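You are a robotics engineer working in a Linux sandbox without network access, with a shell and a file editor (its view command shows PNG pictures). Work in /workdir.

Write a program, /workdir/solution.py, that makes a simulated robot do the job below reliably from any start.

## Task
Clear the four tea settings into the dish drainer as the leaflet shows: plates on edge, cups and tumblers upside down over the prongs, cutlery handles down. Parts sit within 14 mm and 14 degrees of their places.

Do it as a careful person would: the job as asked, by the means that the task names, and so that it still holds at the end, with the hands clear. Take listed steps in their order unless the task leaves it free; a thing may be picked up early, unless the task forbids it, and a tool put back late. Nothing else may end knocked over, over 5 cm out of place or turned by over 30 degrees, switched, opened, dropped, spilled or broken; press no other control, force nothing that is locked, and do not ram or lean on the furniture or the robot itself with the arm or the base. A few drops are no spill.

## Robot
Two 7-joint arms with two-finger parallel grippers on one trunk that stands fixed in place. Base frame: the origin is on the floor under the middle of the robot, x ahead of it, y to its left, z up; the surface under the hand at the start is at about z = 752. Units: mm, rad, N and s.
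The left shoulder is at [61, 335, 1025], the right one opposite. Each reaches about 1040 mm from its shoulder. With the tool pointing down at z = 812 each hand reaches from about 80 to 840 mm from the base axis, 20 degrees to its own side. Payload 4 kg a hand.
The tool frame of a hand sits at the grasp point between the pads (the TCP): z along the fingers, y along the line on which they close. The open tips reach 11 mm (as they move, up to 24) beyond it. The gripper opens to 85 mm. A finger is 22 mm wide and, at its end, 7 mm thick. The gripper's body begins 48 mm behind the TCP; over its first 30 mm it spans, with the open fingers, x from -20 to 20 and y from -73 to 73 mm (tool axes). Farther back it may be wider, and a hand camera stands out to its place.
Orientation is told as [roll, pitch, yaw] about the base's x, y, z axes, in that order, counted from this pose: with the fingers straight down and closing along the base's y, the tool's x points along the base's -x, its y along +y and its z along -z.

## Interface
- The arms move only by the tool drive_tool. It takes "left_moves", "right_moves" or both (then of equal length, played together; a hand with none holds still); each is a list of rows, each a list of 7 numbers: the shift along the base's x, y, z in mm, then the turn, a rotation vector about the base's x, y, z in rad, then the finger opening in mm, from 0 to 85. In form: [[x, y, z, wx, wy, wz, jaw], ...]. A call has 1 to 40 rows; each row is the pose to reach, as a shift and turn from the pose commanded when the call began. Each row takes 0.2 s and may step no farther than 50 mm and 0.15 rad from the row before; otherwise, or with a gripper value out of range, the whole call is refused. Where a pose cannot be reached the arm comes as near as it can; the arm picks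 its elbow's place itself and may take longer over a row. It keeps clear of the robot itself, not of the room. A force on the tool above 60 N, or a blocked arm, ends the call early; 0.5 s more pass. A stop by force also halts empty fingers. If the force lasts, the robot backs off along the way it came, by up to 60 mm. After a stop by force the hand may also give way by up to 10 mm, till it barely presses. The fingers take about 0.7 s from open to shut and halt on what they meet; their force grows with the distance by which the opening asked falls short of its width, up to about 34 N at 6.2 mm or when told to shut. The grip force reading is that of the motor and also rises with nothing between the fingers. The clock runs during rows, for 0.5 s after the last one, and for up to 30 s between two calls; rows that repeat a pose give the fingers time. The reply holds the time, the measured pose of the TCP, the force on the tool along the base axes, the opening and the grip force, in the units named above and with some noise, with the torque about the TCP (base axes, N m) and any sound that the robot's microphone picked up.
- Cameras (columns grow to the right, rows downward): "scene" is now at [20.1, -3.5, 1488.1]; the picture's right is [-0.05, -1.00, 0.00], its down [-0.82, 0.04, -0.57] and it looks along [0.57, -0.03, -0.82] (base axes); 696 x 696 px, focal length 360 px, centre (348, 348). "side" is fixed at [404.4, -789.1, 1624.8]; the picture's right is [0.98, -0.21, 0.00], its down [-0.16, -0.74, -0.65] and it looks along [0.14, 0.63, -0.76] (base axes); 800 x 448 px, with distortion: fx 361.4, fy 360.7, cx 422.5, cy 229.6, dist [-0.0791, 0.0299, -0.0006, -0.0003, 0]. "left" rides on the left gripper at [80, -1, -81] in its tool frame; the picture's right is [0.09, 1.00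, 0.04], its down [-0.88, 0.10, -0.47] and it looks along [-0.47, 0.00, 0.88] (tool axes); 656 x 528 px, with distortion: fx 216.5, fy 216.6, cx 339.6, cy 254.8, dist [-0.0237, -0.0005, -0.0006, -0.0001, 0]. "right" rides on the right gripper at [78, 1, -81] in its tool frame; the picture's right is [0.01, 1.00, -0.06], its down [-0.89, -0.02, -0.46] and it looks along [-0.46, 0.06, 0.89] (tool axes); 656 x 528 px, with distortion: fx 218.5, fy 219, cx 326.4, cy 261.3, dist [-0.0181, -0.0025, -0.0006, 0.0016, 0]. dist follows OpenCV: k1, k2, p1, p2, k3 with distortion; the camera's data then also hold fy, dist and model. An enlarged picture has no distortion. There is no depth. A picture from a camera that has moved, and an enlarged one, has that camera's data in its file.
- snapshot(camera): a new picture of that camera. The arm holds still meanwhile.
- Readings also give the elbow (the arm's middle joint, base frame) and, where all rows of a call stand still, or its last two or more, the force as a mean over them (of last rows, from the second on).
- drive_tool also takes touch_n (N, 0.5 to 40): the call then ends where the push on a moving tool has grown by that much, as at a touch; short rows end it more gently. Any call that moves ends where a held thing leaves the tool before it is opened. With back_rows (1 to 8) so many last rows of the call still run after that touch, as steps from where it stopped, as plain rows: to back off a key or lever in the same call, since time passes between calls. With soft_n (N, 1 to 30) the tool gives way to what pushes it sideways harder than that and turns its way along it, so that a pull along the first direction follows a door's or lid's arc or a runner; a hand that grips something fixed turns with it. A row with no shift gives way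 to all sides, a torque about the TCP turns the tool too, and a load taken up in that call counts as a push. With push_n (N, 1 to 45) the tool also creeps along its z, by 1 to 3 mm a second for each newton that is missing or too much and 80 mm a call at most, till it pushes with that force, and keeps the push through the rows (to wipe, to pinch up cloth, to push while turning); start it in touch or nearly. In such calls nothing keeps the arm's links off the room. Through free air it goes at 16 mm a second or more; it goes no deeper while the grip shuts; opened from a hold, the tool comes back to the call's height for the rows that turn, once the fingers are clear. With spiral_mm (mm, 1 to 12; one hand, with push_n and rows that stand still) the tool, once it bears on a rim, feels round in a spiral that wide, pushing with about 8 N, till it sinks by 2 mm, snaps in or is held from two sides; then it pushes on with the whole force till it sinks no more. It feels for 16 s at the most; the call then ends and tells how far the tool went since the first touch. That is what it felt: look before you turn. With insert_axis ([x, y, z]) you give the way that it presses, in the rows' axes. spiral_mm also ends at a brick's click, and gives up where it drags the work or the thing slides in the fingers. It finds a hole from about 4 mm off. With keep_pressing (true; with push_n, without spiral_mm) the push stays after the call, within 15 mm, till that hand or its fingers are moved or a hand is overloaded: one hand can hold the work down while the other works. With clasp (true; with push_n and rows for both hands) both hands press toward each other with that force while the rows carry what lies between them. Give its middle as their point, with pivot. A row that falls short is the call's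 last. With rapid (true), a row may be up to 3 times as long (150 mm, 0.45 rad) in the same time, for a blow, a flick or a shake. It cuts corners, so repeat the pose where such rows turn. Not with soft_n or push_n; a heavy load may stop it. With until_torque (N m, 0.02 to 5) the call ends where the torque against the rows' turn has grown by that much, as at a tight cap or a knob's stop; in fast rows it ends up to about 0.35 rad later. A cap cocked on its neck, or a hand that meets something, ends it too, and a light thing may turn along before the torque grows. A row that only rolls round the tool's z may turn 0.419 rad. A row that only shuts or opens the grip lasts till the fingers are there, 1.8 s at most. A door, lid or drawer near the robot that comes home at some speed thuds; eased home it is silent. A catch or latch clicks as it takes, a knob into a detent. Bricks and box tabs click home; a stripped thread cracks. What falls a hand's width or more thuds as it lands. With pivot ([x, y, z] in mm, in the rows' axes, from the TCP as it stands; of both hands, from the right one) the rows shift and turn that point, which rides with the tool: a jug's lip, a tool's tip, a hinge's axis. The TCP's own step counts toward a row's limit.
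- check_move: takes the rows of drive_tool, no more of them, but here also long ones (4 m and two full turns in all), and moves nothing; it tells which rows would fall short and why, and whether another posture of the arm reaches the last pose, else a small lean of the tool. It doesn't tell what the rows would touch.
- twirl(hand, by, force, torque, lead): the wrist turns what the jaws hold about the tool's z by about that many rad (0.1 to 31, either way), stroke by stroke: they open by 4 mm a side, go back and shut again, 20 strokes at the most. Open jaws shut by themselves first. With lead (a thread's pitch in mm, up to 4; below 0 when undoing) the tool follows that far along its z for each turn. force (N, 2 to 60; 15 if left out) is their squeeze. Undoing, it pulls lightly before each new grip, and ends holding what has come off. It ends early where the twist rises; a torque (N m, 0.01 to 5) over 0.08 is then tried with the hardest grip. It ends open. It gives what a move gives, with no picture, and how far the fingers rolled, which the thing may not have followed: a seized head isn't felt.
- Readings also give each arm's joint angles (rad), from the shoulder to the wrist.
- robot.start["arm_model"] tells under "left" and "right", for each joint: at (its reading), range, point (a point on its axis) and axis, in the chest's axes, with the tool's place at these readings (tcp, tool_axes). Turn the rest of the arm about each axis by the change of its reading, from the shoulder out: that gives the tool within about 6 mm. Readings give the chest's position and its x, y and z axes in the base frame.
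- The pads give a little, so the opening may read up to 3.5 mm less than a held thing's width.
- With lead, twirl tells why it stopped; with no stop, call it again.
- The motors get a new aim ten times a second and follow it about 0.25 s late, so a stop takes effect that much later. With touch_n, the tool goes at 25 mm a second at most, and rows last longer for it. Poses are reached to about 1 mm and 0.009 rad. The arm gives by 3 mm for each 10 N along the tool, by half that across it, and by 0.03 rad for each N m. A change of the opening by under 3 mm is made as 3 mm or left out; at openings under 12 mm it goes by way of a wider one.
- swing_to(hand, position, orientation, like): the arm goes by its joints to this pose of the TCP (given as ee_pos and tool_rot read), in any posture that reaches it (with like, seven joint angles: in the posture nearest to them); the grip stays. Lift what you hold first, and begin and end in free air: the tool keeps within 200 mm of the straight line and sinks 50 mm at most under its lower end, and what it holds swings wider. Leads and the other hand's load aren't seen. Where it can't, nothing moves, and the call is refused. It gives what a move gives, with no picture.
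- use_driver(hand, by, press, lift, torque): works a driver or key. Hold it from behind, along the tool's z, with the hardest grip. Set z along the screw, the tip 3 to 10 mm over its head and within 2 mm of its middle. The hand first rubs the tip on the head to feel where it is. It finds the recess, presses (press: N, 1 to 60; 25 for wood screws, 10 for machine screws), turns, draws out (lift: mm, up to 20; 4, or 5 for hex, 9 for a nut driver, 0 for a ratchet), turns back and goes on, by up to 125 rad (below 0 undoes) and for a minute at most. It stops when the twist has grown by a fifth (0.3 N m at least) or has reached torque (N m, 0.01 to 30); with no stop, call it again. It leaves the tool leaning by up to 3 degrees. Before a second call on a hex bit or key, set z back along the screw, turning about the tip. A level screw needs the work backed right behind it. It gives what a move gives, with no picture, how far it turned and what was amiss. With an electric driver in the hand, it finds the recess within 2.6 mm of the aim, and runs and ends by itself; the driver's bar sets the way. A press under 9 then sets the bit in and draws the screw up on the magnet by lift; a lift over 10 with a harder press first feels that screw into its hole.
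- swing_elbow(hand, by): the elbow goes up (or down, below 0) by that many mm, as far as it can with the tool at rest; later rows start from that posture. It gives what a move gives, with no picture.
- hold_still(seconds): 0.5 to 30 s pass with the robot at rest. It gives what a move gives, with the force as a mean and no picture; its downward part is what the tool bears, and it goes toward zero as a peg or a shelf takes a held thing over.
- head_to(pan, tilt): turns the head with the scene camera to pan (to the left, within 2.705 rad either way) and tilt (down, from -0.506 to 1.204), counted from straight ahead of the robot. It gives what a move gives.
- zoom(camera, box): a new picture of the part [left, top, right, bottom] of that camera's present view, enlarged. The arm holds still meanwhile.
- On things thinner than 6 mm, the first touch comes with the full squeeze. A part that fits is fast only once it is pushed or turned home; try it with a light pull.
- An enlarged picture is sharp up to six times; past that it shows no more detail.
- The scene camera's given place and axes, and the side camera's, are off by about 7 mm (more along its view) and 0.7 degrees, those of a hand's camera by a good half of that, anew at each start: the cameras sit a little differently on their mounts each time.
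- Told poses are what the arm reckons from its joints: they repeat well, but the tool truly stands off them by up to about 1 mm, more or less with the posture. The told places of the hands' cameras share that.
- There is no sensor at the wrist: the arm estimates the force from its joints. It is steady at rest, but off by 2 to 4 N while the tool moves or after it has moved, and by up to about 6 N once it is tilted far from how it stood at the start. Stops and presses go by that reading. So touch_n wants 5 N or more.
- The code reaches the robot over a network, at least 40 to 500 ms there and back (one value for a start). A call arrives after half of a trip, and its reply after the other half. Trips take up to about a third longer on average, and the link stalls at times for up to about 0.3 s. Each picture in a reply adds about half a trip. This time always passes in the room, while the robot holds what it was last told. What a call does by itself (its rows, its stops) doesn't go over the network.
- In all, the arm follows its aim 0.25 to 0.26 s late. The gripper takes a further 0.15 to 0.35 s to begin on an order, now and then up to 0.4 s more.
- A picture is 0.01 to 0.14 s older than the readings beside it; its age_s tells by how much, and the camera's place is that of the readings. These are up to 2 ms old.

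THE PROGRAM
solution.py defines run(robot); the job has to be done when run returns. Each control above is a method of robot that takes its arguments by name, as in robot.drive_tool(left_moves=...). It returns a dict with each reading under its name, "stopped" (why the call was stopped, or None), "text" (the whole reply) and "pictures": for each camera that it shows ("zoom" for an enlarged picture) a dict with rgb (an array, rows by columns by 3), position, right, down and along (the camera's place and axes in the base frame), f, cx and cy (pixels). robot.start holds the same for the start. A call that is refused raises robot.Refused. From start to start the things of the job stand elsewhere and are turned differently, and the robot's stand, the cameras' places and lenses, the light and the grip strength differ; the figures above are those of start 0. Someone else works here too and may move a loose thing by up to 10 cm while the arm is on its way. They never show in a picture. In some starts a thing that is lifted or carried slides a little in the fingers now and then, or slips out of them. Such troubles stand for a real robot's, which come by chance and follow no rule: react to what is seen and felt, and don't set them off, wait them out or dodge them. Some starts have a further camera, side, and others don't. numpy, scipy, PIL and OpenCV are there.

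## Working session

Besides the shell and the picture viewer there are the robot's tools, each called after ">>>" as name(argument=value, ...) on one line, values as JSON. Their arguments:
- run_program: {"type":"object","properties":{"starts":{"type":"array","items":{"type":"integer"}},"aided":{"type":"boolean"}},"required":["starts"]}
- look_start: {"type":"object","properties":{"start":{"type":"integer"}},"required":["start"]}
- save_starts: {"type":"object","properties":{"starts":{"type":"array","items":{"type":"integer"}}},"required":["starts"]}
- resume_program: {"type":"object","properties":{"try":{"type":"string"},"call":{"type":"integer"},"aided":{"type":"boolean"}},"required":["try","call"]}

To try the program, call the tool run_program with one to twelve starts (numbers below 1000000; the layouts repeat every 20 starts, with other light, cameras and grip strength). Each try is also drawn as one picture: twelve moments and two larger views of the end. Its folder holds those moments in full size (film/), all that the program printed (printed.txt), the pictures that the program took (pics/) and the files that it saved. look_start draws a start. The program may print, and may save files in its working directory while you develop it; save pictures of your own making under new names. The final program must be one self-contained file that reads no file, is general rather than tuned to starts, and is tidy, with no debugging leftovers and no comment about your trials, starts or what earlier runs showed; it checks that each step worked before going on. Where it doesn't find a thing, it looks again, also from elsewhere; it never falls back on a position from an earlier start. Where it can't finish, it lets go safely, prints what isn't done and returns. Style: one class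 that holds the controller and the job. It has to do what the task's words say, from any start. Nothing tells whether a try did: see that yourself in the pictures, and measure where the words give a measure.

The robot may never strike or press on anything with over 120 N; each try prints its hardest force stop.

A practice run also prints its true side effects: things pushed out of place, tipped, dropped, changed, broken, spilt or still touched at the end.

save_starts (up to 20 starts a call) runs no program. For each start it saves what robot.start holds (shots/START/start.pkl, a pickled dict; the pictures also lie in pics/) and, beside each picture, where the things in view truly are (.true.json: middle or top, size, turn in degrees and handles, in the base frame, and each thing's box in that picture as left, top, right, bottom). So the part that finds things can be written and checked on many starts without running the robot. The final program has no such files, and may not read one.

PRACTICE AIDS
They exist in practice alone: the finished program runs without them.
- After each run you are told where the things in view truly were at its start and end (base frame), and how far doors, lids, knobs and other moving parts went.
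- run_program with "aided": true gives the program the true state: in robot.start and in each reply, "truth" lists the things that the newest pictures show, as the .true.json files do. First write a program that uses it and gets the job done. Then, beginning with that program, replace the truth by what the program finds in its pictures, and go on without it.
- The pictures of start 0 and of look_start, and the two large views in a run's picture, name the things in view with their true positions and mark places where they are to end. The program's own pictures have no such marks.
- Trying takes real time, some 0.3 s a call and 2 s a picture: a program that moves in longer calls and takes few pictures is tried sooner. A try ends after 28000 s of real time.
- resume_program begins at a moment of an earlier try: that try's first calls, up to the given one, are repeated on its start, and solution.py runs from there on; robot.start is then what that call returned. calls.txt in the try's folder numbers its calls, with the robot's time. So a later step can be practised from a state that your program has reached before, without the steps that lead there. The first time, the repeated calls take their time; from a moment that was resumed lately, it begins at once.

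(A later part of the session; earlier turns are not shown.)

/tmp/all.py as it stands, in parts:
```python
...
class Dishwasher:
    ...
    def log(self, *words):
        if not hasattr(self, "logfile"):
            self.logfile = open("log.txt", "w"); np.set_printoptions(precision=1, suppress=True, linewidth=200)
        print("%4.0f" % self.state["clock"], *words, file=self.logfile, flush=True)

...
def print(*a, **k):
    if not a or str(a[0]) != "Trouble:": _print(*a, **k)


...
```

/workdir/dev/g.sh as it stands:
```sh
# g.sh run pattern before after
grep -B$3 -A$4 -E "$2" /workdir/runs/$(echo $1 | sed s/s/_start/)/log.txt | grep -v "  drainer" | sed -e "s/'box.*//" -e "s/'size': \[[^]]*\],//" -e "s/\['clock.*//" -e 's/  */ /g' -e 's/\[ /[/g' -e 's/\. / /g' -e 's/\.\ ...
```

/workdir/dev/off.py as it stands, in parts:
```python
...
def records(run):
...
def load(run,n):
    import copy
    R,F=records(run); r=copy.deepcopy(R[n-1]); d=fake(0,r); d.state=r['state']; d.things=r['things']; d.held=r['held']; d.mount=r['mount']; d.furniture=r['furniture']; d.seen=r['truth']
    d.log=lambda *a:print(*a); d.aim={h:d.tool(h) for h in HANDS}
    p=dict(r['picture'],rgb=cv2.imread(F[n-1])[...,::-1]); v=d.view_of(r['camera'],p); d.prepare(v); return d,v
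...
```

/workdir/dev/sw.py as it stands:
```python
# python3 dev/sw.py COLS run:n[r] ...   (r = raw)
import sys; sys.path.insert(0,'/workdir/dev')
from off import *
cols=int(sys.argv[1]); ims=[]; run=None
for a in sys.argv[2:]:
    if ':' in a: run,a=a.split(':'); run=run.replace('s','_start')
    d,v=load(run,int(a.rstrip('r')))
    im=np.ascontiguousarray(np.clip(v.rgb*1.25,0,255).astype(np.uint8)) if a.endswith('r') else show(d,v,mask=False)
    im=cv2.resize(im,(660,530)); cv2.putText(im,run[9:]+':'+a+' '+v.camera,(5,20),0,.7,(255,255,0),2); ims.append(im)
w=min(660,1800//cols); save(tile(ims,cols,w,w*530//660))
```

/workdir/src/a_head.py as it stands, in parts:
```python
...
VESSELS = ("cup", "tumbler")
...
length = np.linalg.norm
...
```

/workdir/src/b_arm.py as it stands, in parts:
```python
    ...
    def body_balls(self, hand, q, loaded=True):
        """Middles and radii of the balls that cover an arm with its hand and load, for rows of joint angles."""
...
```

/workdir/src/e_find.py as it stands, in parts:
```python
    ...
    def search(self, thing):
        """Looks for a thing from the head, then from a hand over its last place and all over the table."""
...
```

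```bash
cd /workdir; grep -h slipped runs/0[12][90]_*/log.txt -H | sed 's/runs.//; s/.log.txt//'; sh dev/g.sh 020s46 'short:' 2 1 150 | head -50; sh dev/g.sh 020s62 'short:' 2 1 150 | head
```

```text
019_start22: 285 TROUBLE a spoon slipped out of the right hand
019_start24: 425 TROUBLE a fork slipped out of the left hand
019_start24: 649 TROUBLE a fork slipped out of the left hand
019_start24:1254 TROUBLE a tumbler slipped out of the left hand
019_start26: 206 TROUBLE a spoon slipped out of the left hand
019_start26:1140 TROUBLE a cup slipped out of the right hand
019_start27: 954 TROUBLE a cup slipped out of the left hand
019_start41: 262 TROUBLE a spoon slipped out of the right hand
019_start41:1417 TROUBLE a tumbler slipped out of the left hand
020_start43: 247 TROUBLE a spoon slipped out of the left hand
020_start43:1164 TROUBLE a tumbler slipped out of the left hand
020_start48: 630 TROUBLE a fork slipped out of the right hand
020_start48:1394 TROUBLE a plate slipped out of the right hand
020_start48:1811 TROUBLE a tumbler slipped out of the left hand
020_start48:1851 TROUBLE a tumbler slipped out of the left hand
020_start62:1247 TROUBLE a cup slipped out of the left hand
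020_start63:1150 TROUBLE a tumbler slipped out of the right hand
 401 v76 FIT fork 0.74 [454 0 887] y-38 t89 | err [-0.5 0.5 3.4] y-36 t89 [-0.8 6.7 -0.3] d [-1.5 1.4 1.5 0.5 0.8 -0.3] 0 0.74 0.71
 407 short: right stopped in row 14 (right hand): the force on the tool changed by as much as was asked; the commanded pose now lies on the row's line
 407 seated at 3.0 [1.9, -0.3, 2.1]
--
 628 v126 FIT plate 0.78 [571 30 920] y178 t91 | err [3.6 0.7 1.1] y180 t90 d [3.9 -0.3 1.8 0.5 -3.1 -1.4] 0 0.83 0.67
 634 short: left stopped in row 20 (left hand): the force on the tool changed by as much as was asked; the commanded pose now lies on the row's line, 
 634 seated at 1.7 [0.0, -0.7, 1.4]
--
 665 v133 FIT plate 0.78 [569 -17 919] y-2 t91 | err [2.5 1.1 1.5] y0 t90 d [3.2 0.3 0.6 0.8 -1.1 0.1] 0 0.67 0.88
 672 short: right stopped in row 20 (right hand): the force on the tool changed by as much as was asked; the commanded pose now lies on the row's line
 672 seated at 1.8 [2.6, -2.1, 0.6]
--
 701 v140 FIT plate 0.77 [567 -65 919] y-1 t90 d [2.8 -1 1.6 -0.1 -2.2 -0.9] 0 0.67 0.86
 707 short: right stopped in row 20 (right hand): the force on the tool changed by as much as was asked; the commanded pose now lies on the row's line
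 707 seated at 3.7 [1.7, -1.3, -1.5]
--
 780 v158 FIT cup 0.63 [609 -237 823] y-91 t177 | err [-0.5 0.4 -0.1] y-91 t179 d [-0.1 1.4 -0.6 -1.3 2.7 -0.1] 0 0.00 0.00
 785 short: right stopped in row 11 (right hand): the force on the tool changed by as much as was asked; the commanded pose now lies on the row's line
 785 seated at 0.6 [1.3, -1.6, 0.7]
--
 851 v168 FIT cup 0.74 [412 -235 823] y-91 t179 d [-0.8 0 -0.2 1.6 -1 0.1] 0 0.00 0.00
 856 short: left stopped in row 11 (left hand): the force on the tool changed by as much as was asked; the commanded pose now lies on the row's line, 
 856 seated at -0.1 [0.0, -0.1, -0.3]
--
 924 TROUBLE a cup can't be passed to the other hand
 924 put down left cup
 933 short: left stopped in row 5 (left hand): the force on the tool changed by as much as was asked; the commanded pose now lies on the row's line, a
 937 ===== cup 3
--
1014 TROUBLE a cup can't be passed to the other hand
1014 put down left cup
1020 short: left None [-31.2 -59.3 -9 0 -0.1 -0.1] [1.1 0.9 0.1 1 -0.1 0.7 0 ] 
1021 short: left None [-31.2 -59.3 -9.1 0 -0.1 -0.1] [1.1 0.9 0.1 1 -0.1 0.7 0 ] 
1022 short: left None [-31.2 -59.3 -9.1 0 -0.1 -0.1] [1.1 0.9 0.1 1 -0.1 0.7 0 ] 
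1022 short: left None [-31.2 -59.3 -9.1 0 -0.1 -0.1] [1.1 0.9 0.1 1 -0.1 0.7 0 ] 
1022 TROUBLE the left arm finds no free way
--
1022 TROUBLE a cup can't be passed to the other hand
1022 put down left cup
1025 short: right None [-1.2 4.8 -38.4 0.1 0.1 0.2] [-1.1 0.3 -1.4 1.8 0.4 1.3 -1.9] 
1026 short: right None [-1.2 4.8 -38.1 0.1 0.1 0.2] [-1.1 0.3 -1.4 1.8 0.4 1.3 -1.9] 
1027 short: right None [-1.2 4.8 -38.1 0.1 0.1 0.2] [-1.1 0.3 -1.4 1.8 0.4 1.3 -1.9] 
1028 short: right None [-1.2 4.9 -38.1 0.1 0.1 0.2] [-1.1 0.3 -1.4 1.8 0.4 1.3 -1.9] 
1028 TROUBLE the right arm finds no free way
--
1028 TROUBLE a cup can't be passed to the other hand
1028 put down left cup
1029 short: right None [-1.2 4.8 -38 0.1 0.1 0.2] [-1.1 0.3 -1.4 1.8 0.4 1.3 -1.9] 
1030 short: right None [-1.1 4.8 -38 0.1 0.1 0.2] [-1.1 0.3 -1.4 1.8 0.4 1.3 -1.9] 
1030 short: right None [-1.2 4.8 -38 0.1 0.1 0.2] [-1.1 0.3 -1.4 1.8 0.4 1.3 -1.9] 
 446 v66 FIT fork 0.66 [493 -2 899] y-96 t81 | err [0 -2.6 6.8] y-65 t89 [3.7 17 -0.1] d [0.1 -1.9 4.1 8.5 -1.1 0.1] 1 0.74 0.66
 454 short: right stopped in row 14 (right hand): the force on the tool changed by as much as was asked; the commanded pose now lies on the row's line
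 454 seated at 4.8 [-0.9, -1.4, 2.0]
--
 609 gripped 5.9 want 6.0 [-0.5, -0.1, 1.5]
 612 meet cost 4.2 [321 -31 190] [-1.2 1.3 -0.8 1.5 -0.6 1.3 -2.4] [1.4 1.2 -0.1 1.3 2 1.4 2.2]
 627 short: left None [-32.7 -95.3 -1.9 0.2 -0.3 -0.3] [1.4 1 -0.2 1.3 1.6 1.4 2.1] 
 628 short: left None [-32.8 -94.2 -1.9 0.2 -0.3 -0.3] [1.4 1 -0.2 1.3 1.6 1.4 2.1] 
 629 short: left None [-32.8 -94.3 -1.8 0.2 -0.3 -0.3] [1.4 1 -0.2 1.3 1.6 1.4 2.1] 
 631 short: left None [-32.8 -94.3 -1.8 0.2 -0.3 -0.3] [1.4 1 -0.2 1.3 1.6 1.4 2.1] 
```

```bash
cd /workdir/dev; export OMP_NUM_THREADS=1; grep -h "short: [a-z]* None" ../runs/020_start62/log.txt | head -1 | cut -c1-600;  python3 -W ignore - <<'E'
from off import *
import re
d,_=load('020_start62',66)
def gaps(ql,qr):
    (a,ra),(b,rb)=d.body_balls('left',np.array([ql]),False),d.body_balls('right',np.array([qr]),False)
    G=length(a[0][:,None]-b[0],axis=2)-ra[:,None]-rb; G=G[ra>45][:,rb>45]; return round(G.min()),np.unravel_index(G.argmin(),G.shape)
print(gaps([1.4,1,-0.2,1.3,1.6,1.4,2.1],[-1.2,1.3,-0.8,1.5,-0.6,1.3,-2.4]),gaps([1.4,1.2,-0.1,1.3,2,1.4,2.2],[-1.2,1.3,-0.8,1.5,-0.6,1.3,-2.4]))
A=[]
for p in sorted(glob.glob('/workdir/runs/020_*')):
    run=p.split('/')[-1]
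    for r in records(run)[0]:
        if r['camera']=='scene':
            g=gaps(r['state']['left_joint angles'],r['state']['right_joint angles']); A.append((g[0],run[-2:],r['n'],tuple(map(int,g[1]))))
print(sorted(A)[:22])
for p in sorted(glob.glob('/workdir/runs/020_*/log.txt')):
    k=None; o=[]
    for l in open(p):
        if '=====' in l: k=l.split()[2]
        if 'meet cost' in l and k in VESSELS: m=re.search(r'cost (\S+) \[(.*?)\]',l); o.append(k[0]+m[1]+':'+','.join(x.strip('.') for x in m[2].split()))
    print(p[-10:-8],records(p.split('/')[-2])[0][30]['rack'][:2,3].round(),*o[:8])
E
```

```text
 627    short: left None [-32.7 -95.3  -1.9   0.2  -0.3  -0.3] [ 1.4  1.  -0.2  1.3  1.6  1.4  2.1] ['clock: 627.1', 'left hand out of reach, approached as far as the arm can: row 32 (row 32: the arm would meet the other arm; short by 4.0 mm and 0.017 rad)', "left joints allow a turn about the tool's z of: [0.873, -5.061]"]
(43, (np.int64(13), np.int64(4))) (96, (np.int64(13), np.int64(4)))
[(95, '62', 97, (13, 4)), (116, '46', 54, (12, 4)), (118, '48', 195, (4, 13)), (124, '47', 97, (13, 4)), (132, '62', 44, (12, 4)), (133, '62', 54, (12, 4)), (137, '46', 115, (13, 1)), (143, '46', 107, (13, 2)), (146, '47', 44, (11, 4)), (150, '47', 54, (12, 4)), (156, '48', 96, (0, 13)), (160, '64', 54, (13, 4)), (161, '44', 54, (13, 4)), (162, '61', 149, (13, 13)), (167, '49', 107, (13, 13)), (169, '47', 328, (13, 4)), (178, '49', 115, (13, 1)), (179, '48', 34, (4, 12)), (179, '63', 36, (9, 13)), (179, '63', 37, (9, 13)), (180, '46', 113, (13, 1)), (184, '46', 105, (13, 13))]
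43 [599.  -8.] c6.5:-300,-58,239 c5.5:298,-62,230 c6.8:313,28,230 c6.6:313,28,190 t5.2:-302,34,265 t5.6:-301,29,266 t5.5:-305,24,279 t4.4:302,25,194
44 [545.   8.] c5.2:-312,26,265 c4.9:-312,26,265 c5.8:312,34,265 c5.5:312,34,265 t5.9:-299,24,265 t5.0:-303,20,280 t6.6:299,36,265 t5.9:299,36,265
45 [540.  35.] c6.2:-297,-60,230 c6.1:-315,30,275 c5.0:313,30,230 c4.8:312,30,265 t6.3:-300,28,269 t5.9:-285,-60,265 t4.6:300,30,265 t4.3:300,30,265
46 [514. -92.] c5.2:-312,30,265 c6.5:298,-60,190 c6.3:298,-60,190 c6.2:298,-60,190 t6.9:285,-60,230 t4.6:-305,33,248 t4.3:-303,30,280 t5.1:-300,30,265
47 [655. -58.] c6.9:-315,31,239 c5.7:298,-61,190 c6.8:298,-61,190 c4.3:298,-62,193 c2.7:315,21,156 c2.9:314,29,158 t4.8:-300,33,265 t4.9:-288,-59,280
48 [591.  90.] c6.1:-297,-61,230 c6.6:-316,27,312 c4.6:312,32,230 c4.9:312,32,265 t6.4:-285,-61,265 t4.2:299,32,265 t4.6:303,27,280
49 [477. -72.] c5.1:-314,30,310 c6.0:297,-60,230 c5.5:297,-60,230 c8.0:297,-60,230 t5.0:-300,33,269 t5.3:-299,30,265 t4.6:-303,30,280 t5.8:284,-60,230
60 [556. -54.] c4.8:-315,32,239 c4.2:-315,32,239 c4.3:-313,33,265 c5.2:298,-63,230 t5.2:-300,34,300 t6.6:300,26,230 t7.0:300,26,230 t5.5:301,24,225
61 [506.   3.] c6.9:-313,33,265 c5.4:312,29,233 c4.5:313,27,190 c5.0:312,27,230 t6.4:-300,34,265 t5.8:-300,34,265 t5.9:-300,34,265 t4.7:300,26,230
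62 [546. -58.] c5.2:-312,34,300 c5.1:-312,34,300 c2.9:-325,23,170 c5.8:312,26,230 t4.1:-304,33,249 t6.7:299,24,230 t6.8:299,24,230 t6.0:299,25,229
63 [601. -10.] c6.5:-315,32,274 c5.3:298,-62,230 c5.3:313,28,190 c6.4:313,28,230 t6.0:-301,34,265 t5.4:-300,29,232 t3.8:-306,25,248 t3.9:301,25,194
64 [545.   9.] c5.6:-312,26,265 c5.1:-312,26,265 c5.8:312,34,265 c5.4:312,34,265 t5.6:-299,24,265 t4.7:-304,21,282 t6.1:299,36,265 t6.2:299,36,265
```

```bash
cd /workdir
sh dev/g.sh 020s46 '^ (8[7-9].|9..|10[01].) |^10[01]. ' 0 0 170 | grep -v "refit tumbler\|force on the tool" | head -48
```

```text
 870 v172 refit cup 0.77 [569 -563 769] y93 t0 | err [-0.2 1.3 0.9] y93 t0 d [-0.9 -1 0 0 0 0 ]
 870 v172 refit cup 0.89 [496 -572 769] y70 t0 | err [0.1 2.2 0.9] y71 t0 d [-0.9 0.9 0 0 0 0 ]
 870 pick right mouth cost 0.0 z [0 0 -1] jaw 69 [-0.9 0.7 -0.7 1.5 0.5 1.1 -2.1]
 873 v173 refit cup 0.92 [497 -573 769] y70 t0 | err [0.6 1.4 0.9] y71 t0 d [0.4 -0.8 0 0 0 0 ]
 878 gripped 49.6 want 49.4 [1.8, -0.2, 1.4]
 880 meet cost 6.3 [298 -60 190] [-1.3 1.3 -0.8 1.5 -0.4 1.5 -2.5] [0.7 1 -0.1 1.7 -2.4 1.1 0.8]
 904 v176 FIT cup 0.75 [459 -413 936] y-5 t85 | err [1 -0.6 0.9] y-5 t86 d [-0.3 -0.2 0.3 -1 0.3 0.1] 0 0.00 0.00 0.00
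 911 taken 48.7 want 48.2 [-5.4, -1.6, -1.0] [6.7, -4.8, 1.6]
 913 place left 2 cost 1.8 z [0.2 -0.2 -1 ] [1.1 0.9 0.4 1.1 -0.3 1 0 ]
 921 v178 FIT cup 0.45 [478 -234 829] y-92 t165 | err [-2.5 2.5 3.8] y-91 t179 d [-2.2 2.3 6.5 10.6 11.1 0.1] 1 0.00 0.00
 924 TROUBLE a cup has turned in the fingers
 924 ===== cup 1
 924 TROUBLE a cup can't be passed to the other hand
 924 ===== cup 2
 924 TROUBLE a cup can't be passed to the other hand
 924 put down left cup
 937 ===== cup 3
 954 SEARCH cup 13 181 [514.6 -434.3 742.9]
 954 v181 found cup 0.65 [524 -467 769] y-126 t176
 954 ===== cup 0
 968 v182 refit cup 0.99 [570 -563 769] y93 t0 d [0.9 -0.5 0 0 0 0 ]
 968 pick right mouth cost 0.1 z [0 0 -1] jaw 69 [-0.9 1 -1 1.3 0.8 1.3 -1.6]
 971 v183 refit cup 0.97 [569 -563 769] y93 t0 d [-0.3 0.5 0 0 0 0 ]
 976 gripped 48.7 want 49.4 [1.9, -0.7, -0.1]
 979 meet cost 6.2 [298 -60 190] [-1.3 1.3 -0.8 1.4 -0.4 1.5 -2.5] [0.5 1.1 -0.5 1.7 -2.3 0.9 0.8]
 994 v186 FIT cup 0.76 [460 -412 933] y-6 t83 d [0.4 0.3 -0.2 -1.7 -0.3 -0.6] 0 0.00 0.00 0.00
1000 taken 48.7 want 48.2 [-1.6, 0.5, 1.6] [5.4, -4.4, 0.5]
1003 place left 2 cost 1.9 z [0.2 -0.2 -1 ] [1.1 0.9 0.4 1.1 -0.3 1 0.1]
1012 v188 FIT cup 0.48 [477 -233 828] y-89 t164 d [-3 3.3 6.9 11.3 11 2.6] 1 0.00 0.00
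1014 TROUBLE a cup has turned in the fingers
1014 ===== cup 1
1014 TROUBLE a cup can't be passed to the other hand
1014 ===== cup 2
1014 TROUBLE a cup can't be passed to the other hand
1014 put down left cup
```

```bash
cd /workdir; export OMP_NUM_THREADS=1; sh dev/g.sh 020s47 'TROUBLE|put down|found|pick|gripped|place' 0 0 130 | awk '$1>940' | head -34;  python3 -W ignore dev/sw.py 3 020s46:177 178 020s61:95r 96r 97 98
```

```text
 957 pick right mouth cost 0.8 z [0 0 -1] jaw 69 [-0.5 1 -0.5 0.7 0.4 1.5 0.8]
 965 gripped 49.6 want 49.4 [-2.6, 0.8, 1.5]
 997 place left 2 cost 1.5 z [0.2 -0.2 -1 ] [0.8 1.1 0.3 0.6 -0.3 1.3 0.2]
1025 pick right mouth cost 0.6 z [0.2 -0.2 -1 ] jaw 69 [-0.5 1.1 -0.9 0.8 1 1.3 2.3]
1033 gripped 49.6 want 49.4 [-0.7, 2.3, 0.1]
1062 put down left cup
1079 TROUBLE the left hand does not reach the place for a cup
1098 v198 found cup 0.72 [653 -400 774] y39 t89 | err [0.7 0.1 -1.3] y39 t89 
1105 pick right mouth cost 4.3 z [0.2 0.1 -1 ] jaw 69 [-0.7 0.9 -1 1.3 0.8 1.1 2 ]
1112 gripped 50.0 want 49.4 [-1.2, 1.0, -0.3]
1136 put down left cup
1153 TROUBLE the left hand does not reach the place for a cup
1178 v206 found cup 0.72 [653 -389 774] y-145 t88 | err [0.6 -0.9 -1.3] y-144 t89 
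1185 pick right mouth cost 5.1 z [-0.2 -0.2 -1 ] jaw 69 [-0.2 1.1 -0.5 0.7 0.6 1.6 2 ]
1193 gripped 50.0 want 49.4 [-0.8, 0.8, -1.0]
1218 put down left cup
1233 TROUBLE the left hand does not reach the place for a cup
1251 v214 found cup 0.67 [640 -400 773] y43 t88 | err [-0.5 -1 -1.8] y43 t89 
1258 pick left mouth cost 0.2 z [0 0 -1] jaw 66 [-0.3 0.5 -0.2 1.6 0.1 1 -1.3]
1267 gripped 46.0 want 45.9 [-1.0, -0.4, -1.2]
1292 place right 0 cost 0.9 z [0.2 0.2 -1 ] [0.1 1 -0.5 0.7 0.4 1.3 0.3]
1328 pick left mouth cost 0.0 z [0 0 -1] jaw 66 [-0.1 1 -0.1 0.7 0.1 1.5 -2.3]
1337 gripped 46.4 want 45.9 [-0.4, -0.2, -0.9]
1366 place right 1 cost 0.9 z [0 0 -1] [0.2 1 -0.5 0.6 0.4 1.6 0.1]
1406 pick left mouth cost 1.1 z [0.2 -0.1 -1 ] jaw 66 [-0.3 1.1 -0.5 0.6 0.3 1.3 -2.6]
1414 gripped 46.4 want 45.9 [-1.8, -1.1, -0.6]
1443 place right 2 cost 1.6 z [0 0 -1] [0.1 0.9 -0.6 1 0.4 1.4 -0.8]
1476 pick right mouth cost 0.2 z [0 0 -1] jaw 66 [-0.6 0.9 -0.6 1 0.4 1.4 -1 ]
1484 gripped 46.0 want 45.9 [0.1, 2.2, 1.8]
1510 place left 3 cost 1.0 z [0 0 -1] [0.6 1 -0.5 0.7 0.4 1.5 -1.3]
1535 pick right mouth cost 6.1 z [0.2 0.1 -1 ] jaw 69 [-0.6 0.8 -0.7 1.5 0.3 0.9 -0.8]
1543 gripped 50.4 want 49.4 [-1.5, 2.3, 0.3]
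1565 put down left cup
1578 TROUBLE the left hand does not reach the place for a cup
```

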